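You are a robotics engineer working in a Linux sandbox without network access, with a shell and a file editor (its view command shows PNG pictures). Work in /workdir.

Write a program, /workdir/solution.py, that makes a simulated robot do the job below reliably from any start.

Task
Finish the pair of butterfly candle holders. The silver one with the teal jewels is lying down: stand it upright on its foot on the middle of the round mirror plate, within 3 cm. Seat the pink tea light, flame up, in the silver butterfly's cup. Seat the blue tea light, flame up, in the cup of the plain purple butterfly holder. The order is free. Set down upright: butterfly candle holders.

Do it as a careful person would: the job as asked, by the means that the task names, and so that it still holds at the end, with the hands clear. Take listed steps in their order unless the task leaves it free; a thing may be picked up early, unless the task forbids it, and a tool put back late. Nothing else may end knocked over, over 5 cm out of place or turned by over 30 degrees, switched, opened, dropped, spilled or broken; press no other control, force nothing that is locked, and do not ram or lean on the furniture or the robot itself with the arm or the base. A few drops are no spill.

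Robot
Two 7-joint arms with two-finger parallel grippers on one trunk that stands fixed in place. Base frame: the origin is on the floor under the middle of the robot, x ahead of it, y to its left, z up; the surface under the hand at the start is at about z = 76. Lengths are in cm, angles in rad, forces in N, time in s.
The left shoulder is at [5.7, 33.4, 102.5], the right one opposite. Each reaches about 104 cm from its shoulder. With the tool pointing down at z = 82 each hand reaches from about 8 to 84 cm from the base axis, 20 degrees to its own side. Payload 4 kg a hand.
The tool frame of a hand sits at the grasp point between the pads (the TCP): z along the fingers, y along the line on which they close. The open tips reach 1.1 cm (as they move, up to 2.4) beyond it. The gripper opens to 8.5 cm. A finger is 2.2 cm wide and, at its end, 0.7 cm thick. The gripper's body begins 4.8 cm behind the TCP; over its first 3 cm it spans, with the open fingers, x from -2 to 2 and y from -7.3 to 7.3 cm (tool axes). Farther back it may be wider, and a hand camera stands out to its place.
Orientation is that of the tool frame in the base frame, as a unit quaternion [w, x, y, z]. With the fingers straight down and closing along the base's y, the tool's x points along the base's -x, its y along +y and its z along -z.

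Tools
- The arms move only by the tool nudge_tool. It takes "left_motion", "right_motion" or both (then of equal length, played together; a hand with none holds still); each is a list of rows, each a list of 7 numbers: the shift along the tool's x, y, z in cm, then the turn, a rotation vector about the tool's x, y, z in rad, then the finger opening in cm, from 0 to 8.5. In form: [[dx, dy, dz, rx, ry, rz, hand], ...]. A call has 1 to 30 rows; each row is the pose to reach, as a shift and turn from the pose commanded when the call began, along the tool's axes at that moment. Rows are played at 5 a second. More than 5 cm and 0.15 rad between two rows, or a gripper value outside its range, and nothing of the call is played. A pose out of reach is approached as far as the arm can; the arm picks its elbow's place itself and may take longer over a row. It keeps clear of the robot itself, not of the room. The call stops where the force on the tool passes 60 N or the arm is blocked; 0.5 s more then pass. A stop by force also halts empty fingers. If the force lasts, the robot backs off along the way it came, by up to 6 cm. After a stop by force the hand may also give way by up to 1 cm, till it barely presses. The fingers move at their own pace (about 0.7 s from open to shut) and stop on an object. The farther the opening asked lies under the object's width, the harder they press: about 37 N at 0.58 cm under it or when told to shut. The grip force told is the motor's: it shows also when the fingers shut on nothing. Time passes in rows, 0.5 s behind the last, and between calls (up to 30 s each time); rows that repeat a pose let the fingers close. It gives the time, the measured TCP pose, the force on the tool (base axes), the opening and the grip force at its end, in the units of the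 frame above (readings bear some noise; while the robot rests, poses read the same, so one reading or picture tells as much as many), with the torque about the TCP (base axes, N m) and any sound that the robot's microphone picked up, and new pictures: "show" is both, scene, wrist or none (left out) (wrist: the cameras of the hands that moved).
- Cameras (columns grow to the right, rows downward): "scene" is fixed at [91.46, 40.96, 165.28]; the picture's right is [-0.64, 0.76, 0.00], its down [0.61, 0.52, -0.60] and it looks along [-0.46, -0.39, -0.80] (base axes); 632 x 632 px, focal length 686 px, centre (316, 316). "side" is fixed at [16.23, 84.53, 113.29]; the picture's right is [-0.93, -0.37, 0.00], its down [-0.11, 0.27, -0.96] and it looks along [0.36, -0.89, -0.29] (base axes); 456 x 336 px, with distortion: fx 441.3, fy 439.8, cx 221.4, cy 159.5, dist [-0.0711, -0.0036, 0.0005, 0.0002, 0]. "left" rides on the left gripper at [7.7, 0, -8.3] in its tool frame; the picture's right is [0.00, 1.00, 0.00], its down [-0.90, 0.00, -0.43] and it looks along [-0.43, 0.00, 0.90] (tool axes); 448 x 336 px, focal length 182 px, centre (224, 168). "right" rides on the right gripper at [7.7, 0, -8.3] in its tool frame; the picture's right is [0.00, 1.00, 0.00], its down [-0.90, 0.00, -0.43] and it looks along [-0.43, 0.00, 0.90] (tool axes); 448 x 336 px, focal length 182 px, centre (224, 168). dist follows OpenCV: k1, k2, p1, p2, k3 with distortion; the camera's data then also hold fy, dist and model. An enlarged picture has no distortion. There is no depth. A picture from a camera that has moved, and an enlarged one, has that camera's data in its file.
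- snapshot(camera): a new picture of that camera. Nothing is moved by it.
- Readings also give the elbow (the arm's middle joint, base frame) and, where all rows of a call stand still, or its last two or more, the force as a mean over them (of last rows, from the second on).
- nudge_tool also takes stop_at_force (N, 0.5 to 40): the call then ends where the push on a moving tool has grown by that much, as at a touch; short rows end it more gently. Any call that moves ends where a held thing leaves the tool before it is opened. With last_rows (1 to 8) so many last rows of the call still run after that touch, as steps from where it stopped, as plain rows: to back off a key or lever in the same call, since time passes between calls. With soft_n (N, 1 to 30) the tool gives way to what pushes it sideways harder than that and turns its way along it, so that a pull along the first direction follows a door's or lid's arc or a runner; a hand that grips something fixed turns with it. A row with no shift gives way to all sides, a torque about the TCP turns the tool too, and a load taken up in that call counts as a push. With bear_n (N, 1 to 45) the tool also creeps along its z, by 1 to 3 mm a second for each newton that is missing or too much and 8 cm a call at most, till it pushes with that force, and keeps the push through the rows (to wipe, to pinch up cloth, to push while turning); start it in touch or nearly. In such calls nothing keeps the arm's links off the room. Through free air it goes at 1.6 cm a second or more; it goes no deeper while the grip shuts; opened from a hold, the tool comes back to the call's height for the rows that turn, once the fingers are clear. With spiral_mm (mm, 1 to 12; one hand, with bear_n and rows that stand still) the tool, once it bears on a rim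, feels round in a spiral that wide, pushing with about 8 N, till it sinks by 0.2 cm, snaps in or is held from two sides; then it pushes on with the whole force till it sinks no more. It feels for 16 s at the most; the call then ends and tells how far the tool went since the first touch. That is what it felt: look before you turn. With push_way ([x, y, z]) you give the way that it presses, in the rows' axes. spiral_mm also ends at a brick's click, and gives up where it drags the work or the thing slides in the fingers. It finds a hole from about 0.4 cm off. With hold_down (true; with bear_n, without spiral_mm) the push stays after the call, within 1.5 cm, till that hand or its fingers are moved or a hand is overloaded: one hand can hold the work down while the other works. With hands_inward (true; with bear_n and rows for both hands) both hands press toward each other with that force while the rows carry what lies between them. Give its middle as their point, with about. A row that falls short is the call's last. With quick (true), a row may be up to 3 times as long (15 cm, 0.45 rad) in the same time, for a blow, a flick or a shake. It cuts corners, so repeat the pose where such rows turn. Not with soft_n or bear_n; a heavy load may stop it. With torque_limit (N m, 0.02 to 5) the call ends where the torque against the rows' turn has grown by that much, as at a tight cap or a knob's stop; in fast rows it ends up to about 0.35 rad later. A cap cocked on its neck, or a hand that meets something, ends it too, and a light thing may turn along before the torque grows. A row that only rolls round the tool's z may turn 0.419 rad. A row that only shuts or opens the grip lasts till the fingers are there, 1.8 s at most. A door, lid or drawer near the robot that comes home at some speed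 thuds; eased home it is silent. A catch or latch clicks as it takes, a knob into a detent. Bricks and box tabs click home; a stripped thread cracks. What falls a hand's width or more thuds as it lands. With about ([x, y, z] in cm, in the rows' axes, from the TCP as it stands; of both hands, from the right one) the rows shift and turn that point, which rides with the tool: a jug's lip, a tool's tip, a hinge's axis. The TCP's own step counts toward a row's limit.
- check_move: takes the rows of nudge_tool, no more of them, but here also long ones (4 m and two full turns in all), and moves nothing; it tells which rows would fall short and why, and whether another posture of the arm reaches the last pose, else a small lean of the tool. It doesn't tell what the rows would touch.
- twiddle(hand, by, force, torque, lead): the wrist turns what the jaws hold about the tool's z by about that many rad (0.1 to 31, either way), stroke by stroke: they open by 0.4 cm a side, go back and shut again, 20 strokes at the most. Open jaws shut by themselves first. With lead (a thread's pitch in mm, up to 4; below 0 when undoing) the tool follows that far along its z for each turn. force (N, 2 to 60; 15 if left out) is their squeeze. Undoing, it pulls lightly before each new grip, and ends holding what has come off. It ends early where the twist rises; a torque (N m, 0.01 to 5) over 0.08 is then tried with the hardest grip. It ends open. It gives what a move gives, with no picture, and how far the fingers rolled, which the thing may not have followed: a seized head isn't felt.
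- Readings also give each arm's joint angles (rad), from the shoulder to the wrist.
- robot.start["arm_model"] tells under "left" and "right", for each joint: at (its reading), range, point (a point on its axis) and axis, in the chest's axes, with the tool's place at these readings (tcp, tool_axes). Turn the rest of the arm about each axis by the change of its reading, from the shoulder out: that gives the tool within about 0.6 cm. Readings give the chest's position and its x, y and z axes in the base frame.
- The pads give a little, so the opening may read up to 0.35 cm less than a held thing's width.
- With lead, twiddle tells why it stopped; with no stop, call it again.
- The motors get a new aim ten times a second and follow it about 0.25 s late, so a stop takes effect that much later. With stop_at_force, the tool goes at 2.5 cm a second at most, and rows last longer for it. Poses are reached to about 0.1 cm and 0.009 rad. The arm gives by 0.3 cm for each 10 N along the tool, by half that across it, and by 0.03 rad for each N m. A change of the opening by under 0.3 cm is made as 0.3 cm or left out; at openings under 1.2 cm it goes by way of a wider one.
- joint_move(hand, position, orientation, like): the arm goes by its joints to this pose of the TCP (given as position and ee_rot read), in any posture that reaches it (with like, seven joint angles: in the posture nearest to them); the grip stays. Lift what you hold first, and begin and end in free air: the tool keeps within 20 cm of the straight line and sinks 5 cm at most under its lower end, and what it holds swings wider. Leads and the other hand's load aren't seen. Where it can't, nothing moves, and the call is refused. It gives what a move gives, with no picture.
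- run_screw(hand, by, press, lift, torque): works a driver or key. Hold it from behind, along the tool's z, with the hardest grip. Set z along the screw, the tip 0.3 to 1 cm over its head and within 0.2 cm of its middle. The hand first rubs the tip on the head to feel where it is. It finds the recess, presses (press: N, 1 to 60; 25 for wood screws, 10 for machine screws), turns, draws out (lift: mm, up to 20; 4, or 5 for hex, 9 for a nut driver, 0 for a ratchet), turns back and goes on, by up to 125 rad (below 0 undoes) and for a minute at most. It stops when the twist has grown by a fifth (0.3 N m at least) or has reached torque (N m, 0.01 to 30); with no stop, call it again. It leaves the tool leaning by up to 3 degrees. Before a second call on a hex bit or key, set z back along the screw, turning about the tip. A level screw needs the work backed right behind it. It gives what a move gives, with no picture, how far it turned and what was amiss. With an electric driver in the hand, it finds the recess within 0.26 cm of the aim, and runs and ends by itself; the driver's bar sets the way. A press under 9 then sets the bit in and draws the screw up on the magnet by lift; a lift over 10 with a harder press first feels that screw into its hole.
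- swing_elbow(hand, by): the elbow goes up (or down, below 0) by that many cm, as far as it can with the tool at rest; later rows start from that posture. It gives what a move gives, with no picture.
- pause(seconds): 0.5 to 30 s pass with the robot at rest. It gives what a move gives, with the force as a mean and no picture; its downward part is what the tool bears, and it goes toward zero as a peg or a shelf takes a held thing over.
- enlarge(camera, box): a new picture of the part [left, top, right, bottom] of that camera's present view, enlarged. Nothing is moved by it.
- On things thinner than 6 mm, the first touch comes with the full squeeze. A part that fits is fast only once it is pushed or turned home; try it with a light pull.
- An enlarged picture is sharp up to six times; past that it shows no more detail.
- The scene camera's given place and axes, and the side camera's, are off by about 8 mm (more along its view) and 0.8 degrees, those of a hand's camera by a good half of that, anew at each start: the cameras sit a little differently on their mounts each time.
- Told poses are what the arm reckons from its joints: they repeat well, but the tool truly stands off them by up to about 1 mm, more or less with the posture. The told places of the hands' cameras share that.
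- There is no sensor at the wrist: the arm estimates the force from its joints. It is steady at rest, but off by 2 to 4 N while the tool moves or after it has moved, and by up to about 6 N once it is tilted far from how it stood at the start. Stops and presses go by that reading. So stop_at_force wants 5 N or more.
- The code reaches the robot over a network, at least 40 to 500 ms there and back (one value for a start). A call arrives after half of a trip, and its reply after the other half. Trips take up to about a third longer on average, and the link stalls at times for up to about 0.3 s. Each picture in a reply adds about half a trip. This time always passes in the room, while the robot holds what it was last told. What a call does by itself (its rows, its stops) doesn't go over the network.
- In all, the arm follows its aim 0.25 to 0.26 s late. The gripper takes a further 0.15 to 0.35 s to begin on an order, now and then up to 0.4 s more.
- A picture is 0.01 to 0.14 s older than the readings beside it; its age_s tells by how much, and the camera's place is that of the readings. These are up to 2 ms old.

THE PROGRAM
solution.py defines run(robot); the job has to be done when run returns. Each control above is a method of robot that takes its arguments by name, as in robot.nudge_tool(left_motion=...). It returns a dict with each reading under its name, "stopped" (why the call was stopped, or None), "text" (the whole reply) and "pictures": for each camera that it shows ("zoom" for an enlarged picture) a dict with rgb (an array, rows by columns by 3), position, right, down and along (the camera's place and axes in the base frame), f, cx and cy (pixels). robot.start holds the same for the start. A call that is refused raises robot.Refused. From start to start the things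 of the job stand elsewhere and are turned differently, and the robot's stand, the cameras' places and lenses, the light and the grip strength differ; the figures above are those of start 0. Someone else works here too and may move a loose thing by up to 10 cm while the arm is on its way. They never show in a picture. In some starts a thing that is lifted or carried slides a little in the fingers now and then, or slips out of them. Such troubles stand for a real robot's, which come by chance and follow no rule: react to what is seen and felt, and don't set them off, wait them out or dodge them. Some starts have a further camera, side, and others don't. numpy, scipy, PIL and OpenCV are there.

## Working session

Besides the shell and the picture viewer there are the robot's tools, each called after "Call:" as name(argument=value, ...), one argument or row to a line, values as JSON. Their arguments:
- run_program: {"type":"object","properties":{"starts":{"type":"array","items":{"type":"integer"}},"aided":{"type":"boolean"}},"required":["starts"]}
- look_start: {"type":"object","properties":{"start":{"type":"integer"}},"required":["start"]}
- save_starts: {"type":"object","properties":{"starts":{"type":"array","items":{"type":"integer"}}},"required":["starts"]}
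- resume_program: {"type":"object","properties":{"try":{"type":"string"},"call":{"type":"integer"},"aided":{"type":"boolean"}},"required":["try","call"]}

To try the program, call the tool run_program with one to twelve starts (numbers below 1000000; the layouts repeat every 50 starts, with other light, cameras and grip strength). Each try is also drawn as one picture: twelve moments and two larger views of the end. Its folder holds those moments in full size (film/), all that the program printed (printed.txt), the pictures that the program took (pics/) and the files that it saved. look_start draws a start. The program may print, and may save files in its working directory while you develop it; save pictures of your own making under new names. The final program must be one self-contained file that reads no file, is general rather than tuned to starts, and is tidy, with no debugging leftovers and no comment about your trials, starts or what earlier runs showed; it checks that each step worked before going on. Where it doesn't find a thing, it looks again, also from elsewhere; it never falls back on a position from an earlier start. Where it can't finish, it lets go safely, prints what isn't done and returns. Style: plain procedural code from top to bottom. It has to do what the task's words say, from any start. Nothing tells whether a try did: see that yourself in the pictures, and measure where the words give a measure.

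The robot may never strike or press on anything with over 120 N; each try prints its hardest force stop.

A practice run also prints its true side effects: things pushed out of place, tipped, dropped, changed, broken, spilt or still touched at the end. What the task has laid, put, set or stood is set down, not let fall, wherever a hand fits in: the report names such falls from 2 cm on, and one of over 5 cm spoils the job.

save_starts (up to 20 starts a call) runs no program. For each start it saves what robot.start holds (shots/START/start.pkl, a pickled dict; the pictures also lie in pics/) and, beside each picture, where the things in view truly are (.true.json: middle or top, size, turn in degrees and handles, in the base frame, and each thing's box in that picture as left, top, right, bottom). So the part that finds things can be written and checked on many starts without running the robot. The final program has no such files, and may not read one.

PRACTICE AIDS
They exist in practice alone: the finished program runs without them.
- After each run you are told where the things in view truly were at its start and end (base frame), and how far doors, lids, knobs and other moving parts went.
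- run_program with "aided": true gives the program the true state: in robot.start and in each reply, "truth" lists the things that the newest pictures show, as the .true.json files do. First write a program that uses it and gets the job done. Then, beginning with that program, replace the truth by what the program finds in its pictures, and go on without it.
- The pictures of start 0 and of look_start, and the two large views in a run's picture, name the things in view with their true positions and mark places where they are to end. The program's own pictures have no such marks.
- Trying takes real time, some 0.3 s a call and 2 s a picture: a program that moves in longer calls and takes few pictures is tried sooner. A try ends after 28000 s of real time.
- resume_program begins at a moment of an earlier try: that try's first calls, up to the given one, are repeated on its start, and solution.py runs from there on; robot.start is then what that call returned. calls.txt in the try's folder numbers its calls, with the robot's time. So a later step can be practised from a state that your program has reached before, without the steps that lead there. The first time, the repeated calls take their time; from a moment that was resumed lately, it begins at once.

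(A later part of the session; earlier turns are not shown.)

```bash
cd /workdir/dev && cat p3_plan.py harness.py x_miss.py build.sh lv.sh
```

```text
# ---------------------------------------------------------------- planning a transfer

EASY, TIGHT = 0.55, 0.2  # scores of a plan that is taken at once, and of the worst that is taken at all
LIGHT_LEAN = 0.21        # the hand leans this far off the wings while it seats a light
TOPPLED = 0.7            # a light tilted by more than this does not come back upright
LOOK_HEIGHT = 5.5        # a light this far over its seat leaves the cup in view
LIGHT_PINCH = 0.42       # asked under a light's width, this holds it with some 17 N; a full grip would crush its shell


def wing_grip(dip):
    """The tool in a holder's frame, from behind across the hind wings, pointing down by `dip`; and the width held."""
    return backed((np.array([0, -1.43, 3.1]), tool_rotation(np.pi / 2, np.pi / 2 - dip)), 0.3), 7.37


def cup_grip(heading, lean):
    """The tool in a holder's frame, the finger tips round the cup; and the width held."""
    return backed((np.array([0, CUP_Y, 1.4]), tool_rotation(heading, lean)), 1.8), 4.25


def light_grip(heading, lean):
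    """The tool in a light's frame, the finger tips round the upper part of its body; and the width held."""
    return backed((np.array([0, 0, 0.7 + 0.35 * lean ** 2]), tool_rotation(heading, lean)), 2.2), 3.72


def wheel_grip(quarter, lean, depth):
    """The same for a light on its side, the tips `depth` below its axis: across it for even quarters, else on its faces."""
    R = turn("y", -np.pi / 2) @ tool_rotation(quarter * np.pi / 2, lean)
    return backed((np.array([depth, 0, LIGHT_HEIGHT / 2]), R), 2.25), LIGHT_HEIGHT if quarter % 2 else 3.72


def new_job(name, hand, grip, goal, cost, into=None):
    """A transfer of the thing to the pose `goal`.  After setbacks the costs are stirred, to try other ways."""
    riders = [light for light in LIGHTS if name in HOLDERS and seated(light, name)]
    spare = 1.3 if cup_under(name) else 2.3
    return SimpleNamespace(name=name, hand=hand, grip=grip[0], held=invert(grip[0]), width=grip[1], goal=goal, into=into,
                           opening=min(grip[1] + spare, OPEN), release=min(grip[1] + 1.3, OPEN),
                           shut=grip[1] - LIGHT_PINCH if name in LIGHTS else 0.0, carried=[name] + riders,
                           cost=cost + S.rng.uniform(0, 0.1 * S.failures[name]))


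def seated(light, holder):
    if light not in S.things or holder not in S.things:
        return False
    pose = compose(invert(S.things[holder]), S.things[light])
    return np.hypot(pose[0][0], pose[0][1] - CUP_Y) < 0.7 and pose[0][2] < CUP_FLOOR + 0.5 and tilt_of(pose) < 0.15


def cup_near(place, distance):
    """The standing holder whose cup is within the distance of the place, seen from above; None if there is none."""
    return next((holder for holder in HOLDERS if holder in S.things and tilt_of(S.things[holder]) < 0.2
                 and np.linalg.norm((place - cup_of(S.things[holder]))[:2]) < distance), None)


def cup_under(name):
    """The holder on or in whose cup a light is."""
    return cup_near(middle_of(name, S.things[name]), CUP_RADIUS) if name in LIGHTS and name in S.things else None


def grip_frame(name):
    """The pose by which a thing is gripped: a light that is nearly upright counts as upright, and as clear of a cup's rim."""
    pose = S.things[name]
    if name in HOLDERS or tilt_of(pose) > TOPPLED:
        return pose
    origin, rest = middle_of(name, pose) - middle_of(name, (np.zeros(3), np.eye(3))), nearest_rest(name, pose)[0]
    if cup_under(name):
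        origin[2] = max(origin[2], S.things[cup_under(name)][0][2] + CUP_RIM - 0.3)
    elif origin[2] < rest[2] + 0.3:
        origin[2] = rest[2]
    return origin, np.eye(3)


def approach(job, share):
    """The tool on its way in to the grip: at the grip for a share of 0, hovering before it for 1."""
    pick = compose(grip_frame(job.name), job.grip)
    return backed(pick, 9.0 * share) if job.name in HOLDERS else shifted(pick, 8.0 * share * UP)


def pick_legs(job):
    return [([approach(job, 0), shifted(approach(job, 0), 3.0 * UP)], job.opening, job.carried + [(cup_under(job.name), "cup")], None)]


def put_pose(job):
    return compose(job.goal, invert(job.held))


def put_hover(job):
    return shifted(put_pose(job), (LOOK_HEIGHT if job.into else 3.0) * UP)


def way_out(job, put):
    """Waypoints that take the open hand clear of what it has set down."""
    if job.name in HOLDERS:
        return [backed(put, 5.0), shifted(backed(put, 6.0), 7.0 * UP)]
    return [shifted(put, 11.0 * UP)]


def put_legs(job):
    return [([put_pose(job)] + way_out(job, put_pose(job)), job.release, job.carried + [job.into], None)]


def load_of(job):
    return apply(job.held, cloud_of(job.name)[::2])


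def sweep(start, end, corners, height, long_way):
    """Waypoints at one height past the corners, the hand turning evenly with its closing line kept level."""
    line = np.array([start[0], *corners, end[0]])
    line[:, 2] = height
    way = np.r_[0, np.cumsum(np.linalg.norm(np.diff(line, axis=0), axis=1) + 0.01)]
    spin = (heading_of(end[1][:, 1]) - heading_of(start[1][:, 1]) + np.pi) % (2 * np.pi) - np.pi
    pitch = rotvec(start[1].T @ turn("z", -spin) @ end[1])
    spin -= long_way * 2 * np.pi * np.sign(spin)
    shares = np.unique(np.round(np.r_[way / way[-1], np.linspace(0, 1, 7)], 3))
    return [(np.array([np.interp(s * way[-1], way, c) for c in line.T]),
             turn("z", s * spin) @ start[1] @ rotmat(s * pitch)) for s in shares]


def carry_routes(job, start):
    """Ways from `start` to the hover over the goal, as (cost, legs): low and short ones first."""
    load, hover = load_of(job), put_hover(job)
    level = put_pose(job)[0][2] - job.goal[0][2] + TABLE_Z
    ends = [(0.0, hover)]
    if job.into:
        ends = [(0.0, shifted(hover, 7.0 * S.things[job.into][1][:, 1])), (2.2, shifted(hover, 7.0 * UP))]
    routes = []
    for end_cost, end in ends:
        aside = unit(np.cross(end[0] - start[0], UP) + 1e-6)
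        for rise in (5.3, 8.5, 16.0) if job.name in HOLDERS else (2.0, 5.5, 13.0):
            for bend in (0, 12, -12):
                for long_way in (0, 1):
                    corners = [(start[0] + end[0]) / 2 + bend * aside] if bend else []
                    way = sweep(start, end, corners, level + rise, long_way) + [end]
                    legs = [(way, job.width, job.carried, load), ([hover], job.width, job.carried + [job.into], load)]
                    routes.append((end_cost + 0.4 * rise + 0.06 * abs(bend) + 1.0 * long_way, legs))
    return sorted(routes, key=lambda route: route[0])


def hand_clearance(start, legs):
    """A quick test, without the arm: the least gap between the hand with its load and the loose things."""
    waypoints, gap, ignore, load = legs[0]
    balls = np.vstack([HAND_BALLS, finger_balls(gap), np.column_stack([load, np.full(len(load), 0.2)])])
    centres = np.array([apply(pose, balls[:, :3]) for pose in steps_along(start, waypoints, 3.0, 0.15)])
    return (cKDTree(thing_points(ignore)).query(centres, distance_upper_bound=9)[0] - balls[:, 3]).min()


def best_route(job, q, start, tries, enough):
    """The best way from any of the postures q at `start` to the end of the job: its score, each q's, and its legs."""
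    best = (-9, None, None)
    for _, legs in carry_routes(job, start):
        if hand_clearance(start, legs) < 0.6:
            continue
        score = rate(job.hand, q, start, legs + put_legs(job))[0]
        if score.max() > best[0] + 0.05:
            best = (score.max(), score, legs)
        tries -= 1
        if tries == 0 or best[0] > enough:
            break
    return best


def with_other_parked(hand):
    other = HANDS[hand == "left"]
    S.planned = {other: S.parked[other]}


def choose(jobs):
    """The best of the jobs, with the posture to begin it in; None if none can be done."""
    known = {}

    def rated(hand, start, legs):
        key = (hand, np.round(start[0], 2).tobytes(), np.round(start[1], 2).tobytes())
        if key not in known:
            with_other_parked(hand)
            q = postures_for(hand, start)
            known[key] = (q, *rate(hand, q, start, legs))
        return known[key]

    for job in jobs:
        job.score = rated(job.hand, approach(job, 1), pick_legs(job))[1].max(initial=-9)
        if job.score > TIGHT:
            job.score = min(job.score, rated(job.hand, put_hover(job), put_legs(job))[1].max(initial=-9))
    jobs = sorted((job for job in jobs if job.score > TIGHT), key=lambda job: job.cost - min(job.score, 0.8))
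    best, best_liking = None, -np.inf
    for job in jobs[:14]:
        if min(job.score, 0.8) - job.cost < best_liking:
            break
        with_other_parked(job.hand)
        q, pick_score, lifted = rated(job.hand, approach(job, 1), pick_legs(job))
        good = pick_score > max(TIGHT, min(job.score, EASY) - 0.1)
        score, scores, _ = best_route(job, lifted[good], pick_legs(job)[0][0][-1], 20, min(EASY, job.score - 0.1))
        scores = np.minimum(scores, pick_score[good]) if score > TIGHT else pick_score[good] - 1
        liking = min(max(scores.max(), job.score - 0.6), 0.8) - job.cost
        if liking > best_liking:
            best, best_liking = job, liking
            job.posture = q[good][np.argmax(scores - 0.02 * np.linalg.norm(q[good] - joints(job.hand), axis=1))]
            job.chain = score  # DEBUG
    S.planned = {}
    return best


def seat_pose(holder, heading=0.0):
    """Where a light sits in the holder, turned so that a grip from `heading` comes from the cup's open side."""
    return compose(holder, (np.array([0, CUP_Y, CUP_FLOOR]), turn("z", np.pi / 2 - heading)))


def seating_score(hand, holder):
    """How well the hand could seat a light in a holder standing at this pose."""
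    job = new_job("pink", hand, light_grip(0, -LIGHT_LEAN), seat_pose(holder), 0, "silver")
    with_other_parked(hand)
    return rate(hand, postures_for(hand, put_hover(job), 30), put_hover(job), put_legs(job))[0].max(initial=-9)


def plan_standing():
    """A job that takes the silver holder to the middle of the mirror, facing so that its cup can be served."""
    grips = [(wing_grip(np.radians(26)), 0.0), (wing_grip(np.radians(32)), 0.3)]
    if S.things["silver"][1][2, 1] > 0.5:
        up = S.things["silver"][1][2]
        grips = [(cup_grip(heading_of(-up), lean), 0.0) for lean in (0.75, 0.9)]
    jobs = []
    for yaw in np.radians(np.arange(0, 360, 15)):
        goal = (S.things["mirror"][0] + MIRROR_HEIGHT * UP, turn("z", yaw))
        serving = 1.5 * (0.8 - np.clip(max(seating_score(hand, goal) for hand in HANDS), 0, 0.8))
        jobs += [new_job("silver", hand, grip, goal, cost + serving) for hand in HANDS for grip, cost in grips]
    return choose(jobs)


def plan_seating(light, holder):
    """A job that takes the standing light straight to the holder's cup."""
    if tilt_of(S.things[light]) > TOPPLED or cup_under(light):
        return None
    styles = ((0, -LIGHT_LEAN, 0.0), (0, -0.16, 0.3), (np.pi, LIGHT_LEAN, 0.45), (np.pi, 0.16, 0.6))
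    return choose([new_job(light, hand, light_grip(heading + side, lean), seat_pose(S.things[holder], heading), cost, holder)
                   for hand in HANDS for heading in np.radians(np.arange(0, 360, 30)) for side, lean, cost in styles])


def free_spots(job_name, count):
    """Places on the free strip of the table that both arms reach, those farthest from other things first."""
    spots = np.array([(S.corner[0] + x, y, TABLE_Z) for x in (9, 13, 17, 21) for y in range(-18, 19, 3)], float)
    mirror = apply(S.things["mirror"], cloud_of("mirror")) if "mirror" in S.things else np.zeros((1, 3))
    room = cKDTree(np.vstack([thing_points([job_name]), mirror])).query(spots)[0] - (3 if job_name in HOLDERS else 0)
    liking = np.minimum(room, 10) - 0.15 * np.abs(spots[:, 1]) - 0.15 * np.maximum(spots[:, 0] - 55, 0)
    return spots[[i for i in np.argsort(-liking) if room[i] > 3][:count]]


def plan_moving(light):
    """A job that sets the light down where both arms can take it, turning it up by as much as one grip allows."""
    pose, holder = grip_frame(light), cup_under(light)
    tilt, rest = tilt_of(pose), LIGHT_RESTS[0]
    if tilt > TOPPLED:
        S.things[light] = pose = pose[0], turn("z", heading_of(pose[1][:, 2])) @ turn("y", tilt)
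    if tilt > TOPPLED and holder:
        rest = LIGHT_RESTS[1]
        grips = [(wheel_grip(quarter, lean, -0.6 if quarter % 2 else 0.25), 0.3 * abs(lean))
                 for quarter in range(4) for lean in (-0.2, -0.4, -0.6, -0.8)]
    elif tilt > 1.9:
        rest = LIGHT_RESTS[1]
        grips = [(wheel_grip(quarter, (1 - quarter) * lean, 0.8), 0.0) for quarter in (0, 2) for lean in (0.2, 0.4, 0.6)]
    elif tilt > TOPPLED:
        grips = [(light_grip(heading, side * lean), abs(lean - 0.8)) for heading, side in ((0, 1), (np.pi, -1))
                 for lean in (0.65, 0.8, 0.95)]
    elif holder:
        slope = S.things[light][1][:, 2]
        grips = [(light_grip(heading, lean), 0.3 * abs(lean) + abs(slope @ turn("z", heading)[:, 1]))
                 for heading in np.radians(np.arange(0, 360, 15)) for lean in (-0.25, -0.4)]
    else:
        grips = [(light_grip(heading, lean), 0.3 * abs(lean))
                 for heading in np.radians(np.arange(0, 360, 45)) for lean in (0, -0.4, -0.7)]
    if holder:  # the camera has to look into the cup from its open side
        grips = [(grip, cost) for grip, cost in grips if (pose[1] @ grip[0][1])[:, 0] @ S.things[holder][1][:, 1] > 0.3]
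    heading = heading_of(pose[1][:, 1]) - np.pi / 2
    return choose([new_job(light, hand, grip, resting(light, rest, heading + spin, spot), cost + 0.03 * rank + 0.05 * abs(spin))
                   for hand in HANDS for rank, spot in enumerate(free_spots(light, 4))
                   for grip, cost in grips for spin in (0.0, 1.0, -1.0)])


# ======== practice harness
import pickle, builtins, time as _time
np.set_printoptions(precision=2,suppress=True,linewidth=170)
NAMES={'silver':'jewelled butterfly candle holder','purple':'plain butterfly candle holder','mirror':'mirror candle plate','pink':'pink battery tea light','blue':'blue battery tea light'}
H=SimpleNamespace(truth={},log=[],tag='',fresh=set())
def poses_of(truth):
    T={t['name']:t for t in truth if 'centre' in t}; out={}
    for k,n in NAMES.items():
        if n not in T: continue
        t=T[n]; R=Rotation.from_euler('ZX',[t['yaw'],-t['tilt']],degrees=True).as_matrix()
        out[k]=(np.array(t['centre'])-R[:,2]*{'silver':5.35,'purple':5.35,'mirror':0.15}.get(k,1.85),R)
    return out
def say(*a):
    with open('log.txt','a') as f: builtins.print('%4.0f'%S.reading['time_s'],*a,file=f)
def print(*a): say('PRINT',*a); builtins.print(*a)
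def err(name,pose):
    if name not in H.truth or pose is None: return ''
    t=H.truth[name]; d=middle_of(name,pose)-middle_of(name,t)
    a=np.degrees(np.linalg.norm(rotvec(pose[1]@t[1].T)) if name in HOLDERS else np.arccos(np.clip(pose[1][:,2]@t[1][:,2],-1,1)))
    return 'err %s %.1fdeg%s'%(d,a,' BAD' if np.linalg.norm(d)>0.9 or a>7 else '')+('' if name in H.fresh else ' (stale)')
def wrap(fname,after=None,before=None):
    f=globals()[fname]
    def g(*a,**k):
        if before: before(*a,**k)
        r=f(*a,**k)
        if after: after(r,*a,**k)
        return r
    globals()[fname]=g
def _view(v,reading,key,hand):
    tr=poses_of(reading.get('truth',[])); H.truth.update(tr); H.fresh=set(tr); v.index=len(H.log)
    p=dict(reading['pictures'][key]); p['rgb']=cv2.imencode('.png',p['rgb'])[1]
    H.log.append(dict(hand=hand,pic=p,gap=v.gap,tool=tool_pose(hand,reading),truth=dict(H.truth),fresh=H.fresh,things=dict(S.things),held=S.held,corner=S.corner,calls=[],q={h:reading[h+'_joint angles'] for h in HANDS},raw=[t for t in reading.get('truth',[]) if t['name'] in NAMES.values()]))
wrap('view_of',_view)
def _rec(kind):
    def f(r,view,name,*a):
        H.log[view.index]['calls'].append((kind,name,a,r)); say('   ',kind,name,view.hand[0],'#%d'%view.index,'share %.2f'%r[1],err(name,r[0]))
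    return f
wrap('track',_rec('track')); wrap('search',_rec('search'))
wrap('find',lambda r,name,views:say('  find',name,'True' if r[1]>PLAIN else 'weak' if r[1]>SURE else 'False','%.2f'%r[1],*((middle_of(name,r[0]),'tilt %.2f'%tilt_of(r[0]),err(name,r[0])) if r[0] else ())))
wrap('find_table',lambda r,v:say('  table',r,S.corner,S.corner[:2]-(H.truth['silver'][0][:2]-(40.1,89.5)) if 'silver' in H.truth else ''))
wrap('calibrate',lambda r,h,rd:say('calib',h,'%.2f'%r,S.cameras[h].mount[0]-S.cameras[h].told[0]))
def _hold(r,job,view):
    H.log[view.index]['calls'].append(('hold',job.name,(job.grip,job.width),job.held)); g=invert(job.grip)
    say('    hold',job.name,'#%d'%view.index,'gap',view.gap,S.reading[job.hand+'_grip_force'],job.held[0]-g[0],np.degrees(rotvec(job.held[1]@g[1].T)),err(job.name,S.things[job.name]))
wrap('measure_hold',_hold)
wrap('transfer',before=lambda j:say('JOB',j.name,j.hand,'into',j.into,'score %.2f chain %.2f cost %.2f'%(j.score,j.chain,j.cost),'goal',j.goal[0],round(np.degrees(heading_of(j.goal[1][:,1]))),'cpu %.0f'%_time.process_time()))
wrap('let_go',before=lambda j:say('  let go at',tool_pose(j.hand)[0]-put_pose(j)[0],S.reading['stopped']))
wrap('set_aside',before=lambda j:say('  SET ASIDE'))
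wrap('drive',before=lambda h,r,p:S.held and say('  BY JOINTS',len(r)))
wrap('joint_route',lambda r,h,g,*a:r is None and say('  NO ROUTE',h,joints(h).tolist(),g.tolist()))
wrap('move',lambda r,h,*a,**k:r and say('    stop',h,r[:90],tool_pose(h)[0],S.reading[h+'_force']))
_run=run
class Spy:
    def __init__(s,r): s.r=r
    def __getattr__(s,k): return getattr(s.r,k)
    def joint_move(s,**k):
        try: return s.r.joint_move(**k)
        except s.r.Refused as e:
            say('  REFUSED',k['hand'],'from',joints(k['hand']).tolist(),'to',np.round(k['like'],3).tolist(),'other',joints(HANDS[k['hand']=='left']).tolist(),e); raise
def run(robot):
    robot=Spy(robot)
    try: _run(robot)
    except Exception:
        import traceback; say(traceback.format_exc()); raise
    finally: say('END cpu %.0f'%_time.process_time()); pickle.dump(H.log,open('views.pkl','wb'))

# ---- practice only: begin each seating off centre
_seat3=seat; _RS=RIM_SEARCH; M=SimpleNamespace(n=0)
def seat(job):
    global RIM_SEARCH
    M.n+=1; d=(-0.27,0.27)[(M.n+int(S.corner[0]/5))%2]; say('  INJECTED MISS',d)
    RIM_SEARCH=((d,0),)+_RS
    return _seat3(job)
#!/bin/bash
cd /workdir/dev
if [ "$1" = final ]; then cat p[1-6]_*.py | grep -v '# DEBUG' > ../solution.py; else cat p[1-6]_*.py harness.py $1 > ../solution.py; fi
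python3 -m py_compile ../solution.py && wc -l ../solution.py
#!/bin/bash
# brief log view
for f in /workdir/runs/$1/log.txt; do echo "== $f"; grep -E "${2:-JOB|PRINT|BAD|INJECT|NO ROUTE|SET ASIDE|BY JOINTS|False|weak|REFUSED|Error|File|END|let go|offset}" $f | grep -v 'find.*True.*stale' | cut -c1-${W:-135} | awk '!s[substr($0,5)]++'; done
```

```bash
cd /workdir/dev && cat p4_vision.py p5_find.py
```

```text
# ---------------------------------------------------------------- fitting outlines to pictures

# Hue (the angle of log red/green, log blue/green) and least saturation of each thing's colour.
TINTS = {"pink": (0.42, 0.06), "purple": (1.24, 0.08), "blue": (2.38, 0.06), "silver": (3.0, 0.10)}


def told_pose(picture):
    axes = np.column_stack([picture[axis] for axis in ("right", "down", "along")])
    return np.array(picture["position"], float), rotmat(rotvec(axes))


def view_of(reading, key, hand):
    """A hand camera's picture, white-balanced, with the camera's corrected pose."""
    picture, camera = reading["pictures"][key], S.cameras[hand]
    tool = compose(told_pose(picture), invert(camera.told))
    rgb = cv2.GaussianBlur((picture["rgb"] / camera.white).astype(np.float32), (0, 0), 0.9)
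    return SimpleNamespace(hand=hand, pose=compose(tool, camera.mount), tool=tool, gap=reading[hand + "_finger_gap"],
                           f=picture["f"], centre=np.array([picture["cx"], picture["cy"]]) - 0.5,
                           rgb=rgb, slopes=np.gradient(rgb, axis=(1, 0)), tints={})


def project(view, points):
    local = (points - view.pose[0]) @ view.pose[1]
    return local[..., :2] / np.maximum(local[..., 2:], 0.5) * view.f + view.centre


def pixels_per_cm(view, point):
    return view.f / max((point - view.pose[0]) @ view.pose[1][:, 2], 1.0)


def sample(image, pixels):
    return cv2.remap(image, pixels.astype(np.float32), None, cv2.INTER_LINEAR)


def tint_map(view, name):
    """How much each pixel has the colour of the thing, from 0 to 1."""
    if name not in view.tints:
        if name in TINTS:
            hue, least = TINTS[name]
            red, green, blue = np.log(view.rgb + 8).transpose(2, 0, 1)
            chroma = (red - green + 1j * (blue - green)) * np.exp(-1j * hue)
            tint = (chroma.real - 1.6 * np.abs(chroma.imag) - least) / 0.1
        else:
            tint = (130 - view.rgb.mean(2)) / 70
        view.tints[name] = np.clip(tint, 0, 1).astype(np.float32)
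    return view.tints[name]


def in_sight(view, points):
    """Which points lie in the picture and not behind the camera's own fingers."""
    pixels = project(view, points)
    seen = ((pixels > 2) & (pixels < np.array(view.rgb.shape[1::-1]) - 3)).all(-1)
    eye, local = apply(invert(view.tool), view.pose[0]), apply(invert(view.tool), points)
    tip = 2.45 - 1.3 * (view.gap / OPEN) ** 2
    for face in (1.1, 0.0, -1.1):
        share = (eye[0] - face) / np.maximum(eye[0] - local[..., 0], 1e-3)
        _, y, z = np.moveaxis(eye + share[..., None] * (local - eye), -1, 0)
        aside = np.abs(y) - view.gap / 2
        seen &= (share > 1) | (z > tip) | (z > -4.6) & ((aside < 0) | (aside > 0.9 + 1.2 * (tip - z)))
    return seen


def edge_points(points, tangents, inside, tinted):
    """Rows of an outline: a point, the edge's direction, a point inside, and whether the thing's colour ends there."""
    return np.column_stack([*np.broadcast_arrays(points, tangents, inside), np.broadcast_to(tinted, len(points))])


def outline_pixels(view, pose, outline):
    """Where the outline's points lie in the picture, and their outward normals there."""
    points = apply(pose, outline[:, :3])
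    pixels = project(view, points)
    normals = unit((project(view, points + 0.02 * outline[:, 3:6] @ pose[1].T) - pixels)[..., ::-1] * (1, -1) + 1e-9)
    outward = ((pixels - project(view, apply(pose, outline[:, 6:9]))) * normals).sum(-1, keepdims=True)
    return pixels, np.where(outward < 0, -normals, normals)


def edge_belief(view, name, pixels, normals, place):
    """The strength of an edge with these normals at the pixels, the belief in it, and how far the thing's colour ends there."""
    right, down = (sample(slope, pixels) for slope in view.slopes)
    across = ((right * normals[..., :1] + down * normals[..., 1:]) ** 2).mean(-1)
    along = ((right * normals[..., 1:] - down * normals[..., :1]) ** 2).mean(-1)
    strength = np.sqrt(np.maximum(across - 3 * along, 0))
    tint, aside = tint_map(view, name), max(2.0, 0.16 * pixels_per_cm(view, place)) * normals
    colour_ends = np.clip(2 * (sample(tint, pixels - aside) - sample(tint, pixels + aside)), 0, 1)
    return strength, strength / (strength + 3), colour_ends


def twisted(pose, twist, pivot):
    """The pose turned by twist[3:] about the pivot and shifted by twist[:3]."""
    R = rotmat(twist[3:])
    return pivot + twist[:3] + R @ (pose[0] - pivot), R @ pose[1]


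def fit(view, name, shape, pose, freedom, reach, pivot=None):
    """Move the pose by the twists in `freedom` (one likely error each) till its outline lies on the picture's edges.

    Edges are sought `reach` pixels far.  Returns the pose and the share of the outline that is borne out,
    which is low unless the thing's colour is there too.
    """
    rng, size = np.random.default_rng(0), len(freedom)
    pivot, x = pose[0] if pivot is None else pivot, np.zeros(size)
    for reach in (reach, max(reach / 3, 4), 4):
        now = twisted(pose, x @ freedom, pivot)
        outline = shape(view, now)
        if len(outline) < 12:
            return pose, 0.0
        pixels, normals = outline_pixels(view, now, outline)
        offsets = np.arange(-int(reach) - 1, int(reach) + 1.1, 0.5)
        lines = pixels[:, None] + offsets[:, None] * normals[:, None]
        strength, belief, colour_ends = edge_belief(view, name, lines, normals[:, None], now[0])
        belief *= np.where(outline[:, 9:] > 0, colour_ends, 1)
        before, here, after = strength[:, :-2], strength[:, 1:-1], strength[:, 2:]
        row, column = np.nonzero((here > before) & (here >= after) & (belief[:, 1:-1] > 0.2))
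        if len(row) < 12:
            return pose, 0.0
        found = offsets[column + 1] + 0.25 * ((before - after) / (before - 2 * here + after - 1e-6))[row, column]
        weight = belief[row, column + 1]
        J = np.column_stack([((project(view, apply(twisted(pose, (x + 0.01 * e) @ freedom, pivot), outline[:, :3]))
                               - pixels) * normals).sum(1) / 0.01 for e in np.eye(size)])[row]
        draws = rng.choice(len(row), (600, min(size + 1, 5)), p=weight ** 3 / (weight ** 3).sum())
        A = J[draws].transpose(0, 2, 1)
        steps = np.linalg.solve(A @ J[draws] + np.eye(size), A @ found[draws, None] - x[:, None])[..., 0]
        steps[0] = 0
        support = np.exp(-0.5 * ((steps @ J.T - found) / (1 + reach / 20)) ** 2) @ weight
        step = steps[np.argmax(support - 0.5 * ((x + steps) ** 2).sum(1))]
        for width in (2.0, 1.5, 1.0, 1.0, 1.0):
            trust = weight * np.exp(-0.5 * ((J @ step - found) / width) ** 2)
            step = np.linalg.solve(J.T @ (trust[:, None] * J) + np.eye(size), J.T @ (trust * found) - x)
        x = x + step
    borne, tinted = np.bincount(row, trust, len(outline)), outline[:, 9] > 0
    return twisted(pose, x @ freedom, pivot), min(borne.mean(), 2 * (borne[tinted].sum() + 1) / (tinted.sum() + 2))


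def likely_poses(view, name, shape, poses, shifts, slack, count=4):
    """Of the poses, each moved by each of the shifts, those whose outlines lie best within `slack` pixels of edges."""
    grid = np.dstack(np.meshgrid(np.arange(view.rgb.shape[1]), np.arange(view.rgb.shape[0])))
    disc = cv2.getStructuringElement(cv2.MORPH_ELLIPSE, (2 * int(slack) + 1,) * 2)
    maps = np.zeros((2, 16, *grid.shape[:2]), np.float32)
    for k, normal in enumerate(circle(1, count=16)[:, :2].astype(np.float32)):
        _, belief, colour_ends = edge_belief(view, name, grid, normal, poses[0][0])
        for tinted, response in enumerate((belief, belief * colour_ends)):
            maps[tinted, k, 1:-1, 1:-1] = cv2.blur(cv2.dilate(response, disc), (3, 3))[1:-1, 1:-1]
    ranked = []
    for pose in poses:
        outline = shape(view, pose)
        outline = outline[np.random.default_rng(0).permutation(len(outline))[:160]]
        normals = outline_pixels(view, pose, outline)[1]
        sector = np.floor(np.arctan2(normals[:, 1], normals[:, 0]) * 8 / np.pi).astype(int)
        pixels = project(view, apply(pose, outline[:, :3]) + shifts[:, None])
        column, row = np.moveaxis(np.clip(pixels + 0.5, 0, grid[-1, -1]).astype(int), -1, 0)
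        score = maps[outline[:, 9].astype(int), sector, row, column].sum(1) / (len(outline) + 15)
        ranked.append((score.max(), shifted(pose, shifts[score.argmax()])))
    return [pose for _, pose in sorted(ranked, key=lambda entry: -entry[0])[:count]]


def shifts_within(reach, step, axes=2):
    """A grid of shifts over the table, or through space."""
    line = np.arange(-int(reach / step), int(reach / step) + 1) * step
    return np.stack(np.meshgrid(line, line, line if axes == 3 else [0.0]), -1).reshape(-1, 3)


def freedom_of(shift=(0, 0, 0), swing=(0, 0, 0), axes=np.eye(3)):
    """Twists along and about the axes, of the given sizes."""
    twists = np.diag(np.r_[shift, swing].astype(float))
    return (twists @ np.kron(np.eye(2), axes.T))[twists.any(1)]


# ---------------------------------------------------------------- outlines of the things

def polyline(corners, spacing):
    """Evenly spaced points on the line through the corners, and its direction there."""
    corners = np.asarray(corners, float)
    way = np.r_[0, np.cumsum(np.linalg.norm(np.diff(corners, axis=0), axis=1))]
    at = np.arange(spacing / 2, way[-1], spacing)
    ahead, behind = (np.column_stack([np.interp(at + d, way, c) for c in corners.T]) for d in (0.04, -0.04))
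    return (ahead + behind) / 2, unit(ahead - behind)


def lathe(profile, eye, count, tinted, creases=True):
    """The visible edges of a convex body of revolution round the z axis; the profile is (radius, height) going up."""
    radius, height = np.transpose(profile)
    out, up = np.diff(height), -np.diff(radius)
    ring, inside = circle(1, count=count), (0, 0, (height[0] + height[-1]) / 2)
    facing = out[:, None] * (ring @ eye - radius[:-1, None]) + (up * (eye[2] - height[:-1]))[:, None] > 0
    parts = []
    for k in range(1, len(profile) - 1):
        border = facing[k - 1] != facing[k]
        edge = edge_points(radius[k] * ring + height[k] * UP, np.cross(UP, ring), inside, border & tinted)
        parts.append(edge[border | facing[k] & creases])
    for k in np.nonzero(out > 0.25)[0]:
        cosine = (radius[k] - up[k] * (eye[2] - height[k]) / out[k]) / np.hypot(*eye[:2])
        for side in (1, -1) if abs(cosine) < 1 else ():
            ends = [(radius[i], 0, height[i]) for i in (k, k + 1)] @ turn("z", heading_of(eye) + side * np.arccos(cosine)).T
            parts.append(edge_points(*polyline(ends, 0.2), inside, tinted))
    return np.vstack(parts)


def behind_wings(eye, points):
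    """Which points, in a holder's frame, the wings hide from the eye."""
    hidden = np.zeros(len(points), bool)
    for side in (1, -1):
        hinge, out = on_wing([(0, 0), (1, 0)], side)
        normal = np.cross(out - hinge, UP)
        near, far = (eye - hinge) @ normal, (points - hinge) @ normal
        crossing = eye + (points - eye) * (near / (near - far + 1e-9))[:, None] - hinge
        flat = np.column_stack([crossing @ (out - hinge), crossing[:, 2]])
        for i in np.nonzero((near * far < 0) & (np.abs(far) > 0.05))[0]:
            hidden[i] |= cv2.pointPolygonTest(WING_OUTLINE.astype(np.float32), tuple(flat[i]), False) > 0
    return hidden


def hand_shape(view, pose):
    """The edges of the open finger pads and of the palm."""
    edges = [((0.862, 4.92, 1.09), (0.862, 4.35, 1.09), (0, 4.6, 0)), ((0.55, 4.25, 1.09), (-0.8, 4.25, 1.09), (0, 4.6, 0)),
             ((-1.066, 4.25, 0.5), (-1.066, 4.25, -2.2), (0, 4.6, -1)), ((0.862, 5.058, 0.3), (0.862, 5.058, 0.95), (0, 4.6, 0)),
             ((1.03, 1.45, -4.81), (1.03, 0.88, -4.81), (1, 1, -5.5)), ((1.03, 0.7, -4.834), (1.03, 0.15, -4.982), (1, 0.4, -5.5))]
    return np.vstack([edge_points(*polyline(np.array(edge[:2]) * (1, side, 1), 0.09), np.array(edge[2]) * (1, side, 1), True)
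                      for edge in edges for side in (1, -1)])


def table_shape(view, pose):
    """From the table's near right corner: its two edges, the dark tray and the glue gun's mat."""
    lines = [[(0, 110), (0, 0), (60, 0)], [(27.3, 32.5), (27.3, 19.8), (33.9, 19.8), (33.9, 32.5), (27.3, 32.5)],
             [(46.2, 38.8), (27.5, 38.1), (26.8, 61.8), (45.3, 62.5)]]
    outline = np.vstack([edge_points(*polyline(np.pad(line, ((0, 0), (0, 1))), 1.3), UP, False) for line in lines])
    return outline[in_sight(view, apply(pose, outline[:, :3]))]


def light_outline(name, eye):
    radius = HELD_RADIUS[name] if name == S.held else LIGHT_RADIUS
    body = [(0, 0.07), (radius, 0.07), (radius, 1.65), (radius - 0.087, LIGHT_HEIGHT), (0, LIGHT_HEIGHT)]
    flame = [(0.2, 2.1), (0.416, 2.41), (0.306, 3.0), (0.05, FLAME_HEIGHT), (0, FLAME_HEIGHT)]
    body, flame = lathe(body, eye, 60, True), lathe(flame, eye, 20, False, False)
    share = (LIGHT_HEIGHT - eye[2]) / (flame[:, 2] - eye[2])
    under = np.linalg.norm(eye[:2] + share[:, None] * (flame[:, :2] - eye[:2]), axis=1) < LIGHT_RADIUS
    return np.vstack([body, flame[(flame[:, 2] < 3.5) & ~(under & (eye[2] < LIGHT_HEIGHT))]])


def holder_outline(name, eye):
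    ring, cup, tinted = circle(1, count=72), np.array([0, CUP_Y, CUP_RIM]), name == "purple"
    flat, along = polyline(WING_OUTLINE[2:-1], 0.35)
    parts = [edge_points(FOOT_RADIUS * ring + 0.04 * UP, np.cross(UP, ring), 0 * UP, tinted)]
    if eye[2] > CUP_RIM + 0.3 * np.hypot(*eye[:2]):
        parts.append(edge_points(cup + CUP_RADIUS * ring, np.cross(UP, ring), cup, False))
    for side in (1, -1):
        points = on_wing(flat, side)
        parts.append(edge_points(points, on_wing(flat + along, side) - points,
                                 on_wing(flat + 0.3 * along[:, ::-1] * (1, -1), side), tinted))
    if name == "silver":
        facing = (eye - JEWELS) * np.column_stack([np.sign(JEWELS[:, 0]) * np.tan(WING_FOLD), -np.ones(len(JEWELS)), 0 * JEWELS[:, 2]])
        jewels = JEWELS[facing.sum(1) > 0]
        across = unit(np.cross(jewels - eye, (0.3, 0.2, 1)))
        upward = unit(np.cross(jewels - eye, across))
        parts += [edge_points(jewels + 0.2 * (c * across + s * upward), c * upward - s * across, jewels, True)
                  for c, s, _ in circle(1, count=4)]
    return np.vstack(parts)


def shape_of(name):
    """The function that gives what a view shows of the thing's outline at a pose."""
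    def shape(view, pose):
        eye = apply(invert(pose), view.pose[0])
        if name == "mirror":
            ring = circle(1, count=90)
            outline = edge_points(MIRROR_RADIUS * ring + MIRROR_HEIGHT * UP, np.cross(UP, ring), MIRROR_HEIGHT * UP, False)
        else:
            outline = light_outline(name, eye) if name in LIGHTS else holder_outline(name, eye)
        points = apply(pose, outline[:, :3])
        seen = in_sight(view, points)
        for other, place in {**S.things, name: pose}.items():
            if other in HOLDERS and np.linalg.norm(place[0] - pose[0]) < 25:
                local = apply(invert(place), points)
                own_jewel = (other == name == "silver") & (outline[:, 9] > 0)
                seen &= own_jewel | ~behind_wings(apply(invert(place), view.pose[0]), local)
                if name in LIGHTS:
                    seen &= (np.hypot(local[:, 0], local[:, 1] - CUP_Y) > CUP_RADIUS + 0.3) | (local[:, 2] > CUP_RIM)
            elif other == S.held and name not in LIGHTS:
                seen &= sample(tint_map(view, other), project(view, points)[None])[0] < 0.5
        return outline[seen]
    return shape


# ---------------------------------------------------------------- finding the things

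SURE, PLAIN = 0.3, 0.4  # so much of its outline has to be borne out for a thing to count as seen, and as plainly seen
# How a thing can lie on a flat top, as the direction in its own frame that points up.
LIGHT_RESTS = unit(np.array([(0, 0, 1), (-1, 0, 0), (-0.748, 0, -0.664)], float))
HOLDER_RESTS = unit(np.array([(0, 0, 1), (0, -0.9205, -0.3907), (0, 0.987, -0.16),
                              (0.776, -0.628, 0.051), (-0.776, -0.628, 0.051)], float))


def calibrate(hand, reading):
    """Find the colour of the light and, from the open fingers, how the hand's camera truly sits."""
    rgb = reading["pictures"][hand]["rgb"].reshape(-1, 3).astype(float)
    white = np.median(rgb[(rgb.mean(1) > np.median(rgb.mean(1))) & (rgb.max(1) < 250)], axis=0)
    told = compose(invert(tool_pose(hand, reading)), told_pose(reading["pictures"][hand]))
    S.cameras[hand] = SimpleNamespace(white=white / white[1], told=told, mount=told)
    view = view_of(reading, hand, hand)
    rough = likely_poses(view, "hand", hand_shape, [view.tool], shifts_within(2.2, 0.16, 3), 3)[0]
    seen, share = fit(view, "hand", hand_shape, rough, freedom_of([0.4] * 3, [0.005] * 3), 9, view.pose[0])
    S.cameras[hand].mount = compose(invert(seen), view.pose)
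    return share


def snapshot(hand):
    return view_of({**S.reading, **S.robot.snapshot(camera=hand)}, hand, hand)


def close_up(hand, place, radius):
    """An enlarged view of what lies within the radius round the place."""
    whole = S.robot.start["pictures"][hand]
    size = np.array(whole["rgb"].shape[1::-1])
    view = SimpleNamespace(pose=compose(tool_pose(hand), S.cameras[hand].mount), f=whole["f"],
                           centre=np.array([whole["cx"], whole["cy"]]))
    half = size / 2 * np.clip(2 * radius * pixels_per_cm(view, place) / size[1], 1 / 6, 1)
    centre = np.clip(project(view, place), half, size - half)
    box = np.r_[centre - half, centre + half].round().astype(int).tolist()
    return view_of({**S.reading, **S.robot.enlarge(camera=hand, box=box)}, "zoom", hand)


def rests_of(name):
    return LIGHT_RESTS if name in LIGHTS else HOLDER_RESTS[:1 if name == "mirror" else None]


def resting(name, up, heading, place):
    """The pose of the thing with the direction `up` of its frame pointing up and its middle over the place."""
    R = turn("z", heading) @ rotmat(np.cross(up, UP) / np.sinc(np.arccos(up[2]) / np.pi))
    origin = np.r_[(place - middle_of(name, (np.zeros(3), R)))[:2], TABLE_Z]
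    if name == "mirror":
        return origin, R
    if "mirror" in S.things and np.linalg.norm(origin - S.things["mirror"][0]) < MIRROR_RADIUS - 1:
        origin[2] += MIRROR_HEIGHT
    if name in LIGHTS and cup_near(place, 1.2):
        origin[2] = cup_of(S.things[cup_near(place, 1.2)])[2]
    return origin - (cloud_of(name) @ R[2]).min() * UP, R


def nearest_rest(name, pose):
    """The pose in which the thing would lie flat that is most like this one."""
    if name in LIGHTS:
        up = LIGHT_RESTS[np.abs(np.arccos(LIGHT_RESTS[:, 2]) - tilt_of(pose)).argmin()]
        return resting(name, up, heading_of(pose[1][:, 2]) * (up[2] < 1), middle_of(name, pose))
    up = rests_of(name)[(rests_of(name) @ pose[1][2]).argmax()]
    spin = pose[1] @ resting(name, up, 0, pose[0])[1].T
    return resting(name, up, np.arctan2(spin[1, 0] - spin[0, 1], spin[0, 0] + spin[1, 1]), middle_of(name, pose))


def possible(name, pose):
    """Nothing is sunk into the table or stands on its head, and no light hangs flame down in a cup."""
    in_cup = name in LIGHTS and cup_near(middle_of(name, pose), CUP_RADIUS)
    return apply(pose, cloud_of(name))[:, 2].min() > TABLE_Z - 0.8 and tilt_of(pose) < (1.9 if in_cup else 2.6)


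def refine(view, name, pose, reach):
    """Fit a roughly known pose, as lying flat unless the picture clearly says otherwise; the pose and its share."""
    shape, pivot = shape_of(name), middle_of(name, pose)
    reach = max(reach * pixels_per_cm(view, pivot), 5)
    flat, share = fit(view, name, shape, nearest_rest(name, pose), freedom_of([0.4, 0.4, 0.06], [0.004, 0.004, 0.08]), reach, pivot)
    share *= possible(name, flat)
    if name != "mirror" and share < 0.6:
        free, free_share = fit(view, name, shape, pose, freedom_of([0.4] * 3, [0.12] * 3), 1.5 * reach, pivot)
        if free_share > share + 0.1 and possible(name, free):
            return free, free_share
    return flat, share


def track(view, name, reach):
    """The pose and the share of a thing that should lie within `reach` of where it was last seen."""
    pose, scale = S.things[name], pixels_per_cm(view, S.things[name][0])
    step = max(reach / 12, 1 / scale)
    rough = likely_poses(view, name, shape_of(name), [pose], shifts_within(reach, step), 1 + step * scale)[0]
    return refine(view, name, rough, 0.3)


def search(view, name, place, reach):
    """The pose and the share of a thing that lies somehow within `reach` of the place, and mostly in sight."""
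    scale, best = pixels_per_cm(view, place), (None, 0.0)
    step = max(reach / 18, 1.5 / scale)
    for rank, up in enumerate(rests_of(name)):
        unusual = 0.08 * (rank > (name == "silver"))
        count = 48 if name in HOLDERS else 1 if up[2] == 1 else 24
        poses = [resting(name, up, 2 * np.pi * k / count, place) for k in range(count)]
        for rough in likely_poses(view, name, shape_of(name), poses, shifts_within(reach, step), 1 + 0.5 * step * scale):
            pose, share = refine(view, name, rough, 0.6)
            share = share * min(in_sight(view, apply(pose, cloud_of(name))).mean() / 0.9, 1) - unusual
            best = (pose, share) if share > best[1] else best
        if best[1] > PLAIN + 0.05:
            break
    return best


def on_table(view, pixels, height):
    """Where the pixels' rays meet the level `height` over the table."""
    rays = np.column_stack([(pixels - view.centre) / view.f, np.ones(len(pixels))]) @ view.pose[1].T
    return view.pose[0] + rays * (TABLE_Z + height - view.pose[0][2]) / np.minimum(rays[:, 2:], -0.05)


def colour_places(view, name):
    """(Liking, place) for the patches of the thing's colour within the arms' reach."""
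    height, size = (4.0, 3.0) if name in HOLDERS else (1.5, 1.3)
    grid = np.dstack(np.meshgrid(np.arange(-3, 54, 0.5), np.arange(0, 160, 0.5), [height])) + S.corner
    density = cv2.GaussianBlur(sample(tint_map(view, name), project(view, grid)), (0, 0), 2 * size)
    peaks = (density == ndimage.maximum_filter(density, 15)) & (density > (0.01 if name == "silver" else 0.12))
    peaks &= np.min([box_distance(grid - height * UP, S.corner + box) for box in TABLE_BOXES[:-1]], axis=0) > 0
    around = cv2.GaussianBlur(density, (0, 0), 4 * size)
    return list(zip((density - around)[peaks], grid[peaks]))


def mirror_places(view):
    """(Liking, place) for the circles of the mirror's size."""
    tiles = [(S.corner + (x, y, 0), np.eye(3)) for x in (10, 22, 34) for y in range(30, 130, 12)]
    tiles = [tile for tile in tiles if in_sight(view, tile[0])]
    poses = likely_poses(view, "mirror", shape_of("mirror"), tiles, shifts_within(6.5, 0.3), 1) if tiles else []
    return [(share, pose[0]) for pose, share in (refine(view, "mirror", pose, 0.5) for pose in poses)]


def best_hands(views, place):
    """The hands whose cameras have the place in sight, the nearer one first."""
    views = [view for view in views if in_sight(view, place + circle(2.0, count=6)).all()]
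    return [view.hand for view in sorted(views, key=lambda view: np.linalg.norm(view.pose[0] - place))]


def find(name, views):
    """Look for the thing where it was last seen, then wherever something like it shows; its likeliest pose and its share."""
    radius = {"mirror": 9.0, "purple": 11.0, "silver": 11.0}.get(name, 4.5)
    places, best = [], (None, 0.0)
    if name in S.things:
        places.append(middle_of(name, S.things[name]))
        for hand in best_hands(views, places[0]) if name not in S.doubted else ():
            view = close_up(hand, places[0], radius)
            reach = 0.8 * pixels_per_cm(view, places[0])
            share = fit(view, name, shape_of(name), S.things[name], freedom_of([0.25] * 3), reach)[1]
            share += 0.06 * (name not in LIGHTS)
            best = (S.things[name], share) if share > best[1] else best
            if best[1] > PLAIN:
                return best
    likely = [entry for view in views for entry in (mirror_places(view) if name == "mirror" else colour_places(view, name))]
    for _, place in sorted(likely, key=lambda entry: -entry[0]):
        if all(np.linalg.norm((place - other)[:2]) > 0.35 * radius for other in places):
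            places.append(place)
    for place in places[:6]:
        reach = {"silver": 10.0, "purple": 5.0}.get(name, 2.5)
        for hand in best_hands(views, place):
            pose, share = search(close_up(hand, place, radius + 0.4 * reach), name, place, reach)
            share -= 0.08 * (name in S.things and np.linalg.norm(place - places[0]) > (30 if name in LIGHTS else 16))
            best = (pose, share) if share > best[1] else best
            if best[1] > PLAIN:
                return best
    return best


def find_table(view):
    """Find the table's near right corner, which tells where the fixed things on it stand."""
    rough = likely_poses(view, "table", table_shape, [(S.corner, np.eye(3))], shifts_within(18, 0.3), 1)[0]
    pose, share = fit(view, "table", table_shape, rough, freedom_of([1, 1, 0], [0, 0, 0.005]), 5)
    found = share > 0.25
    if found:
        S.corner = pose[0]
    return found
```

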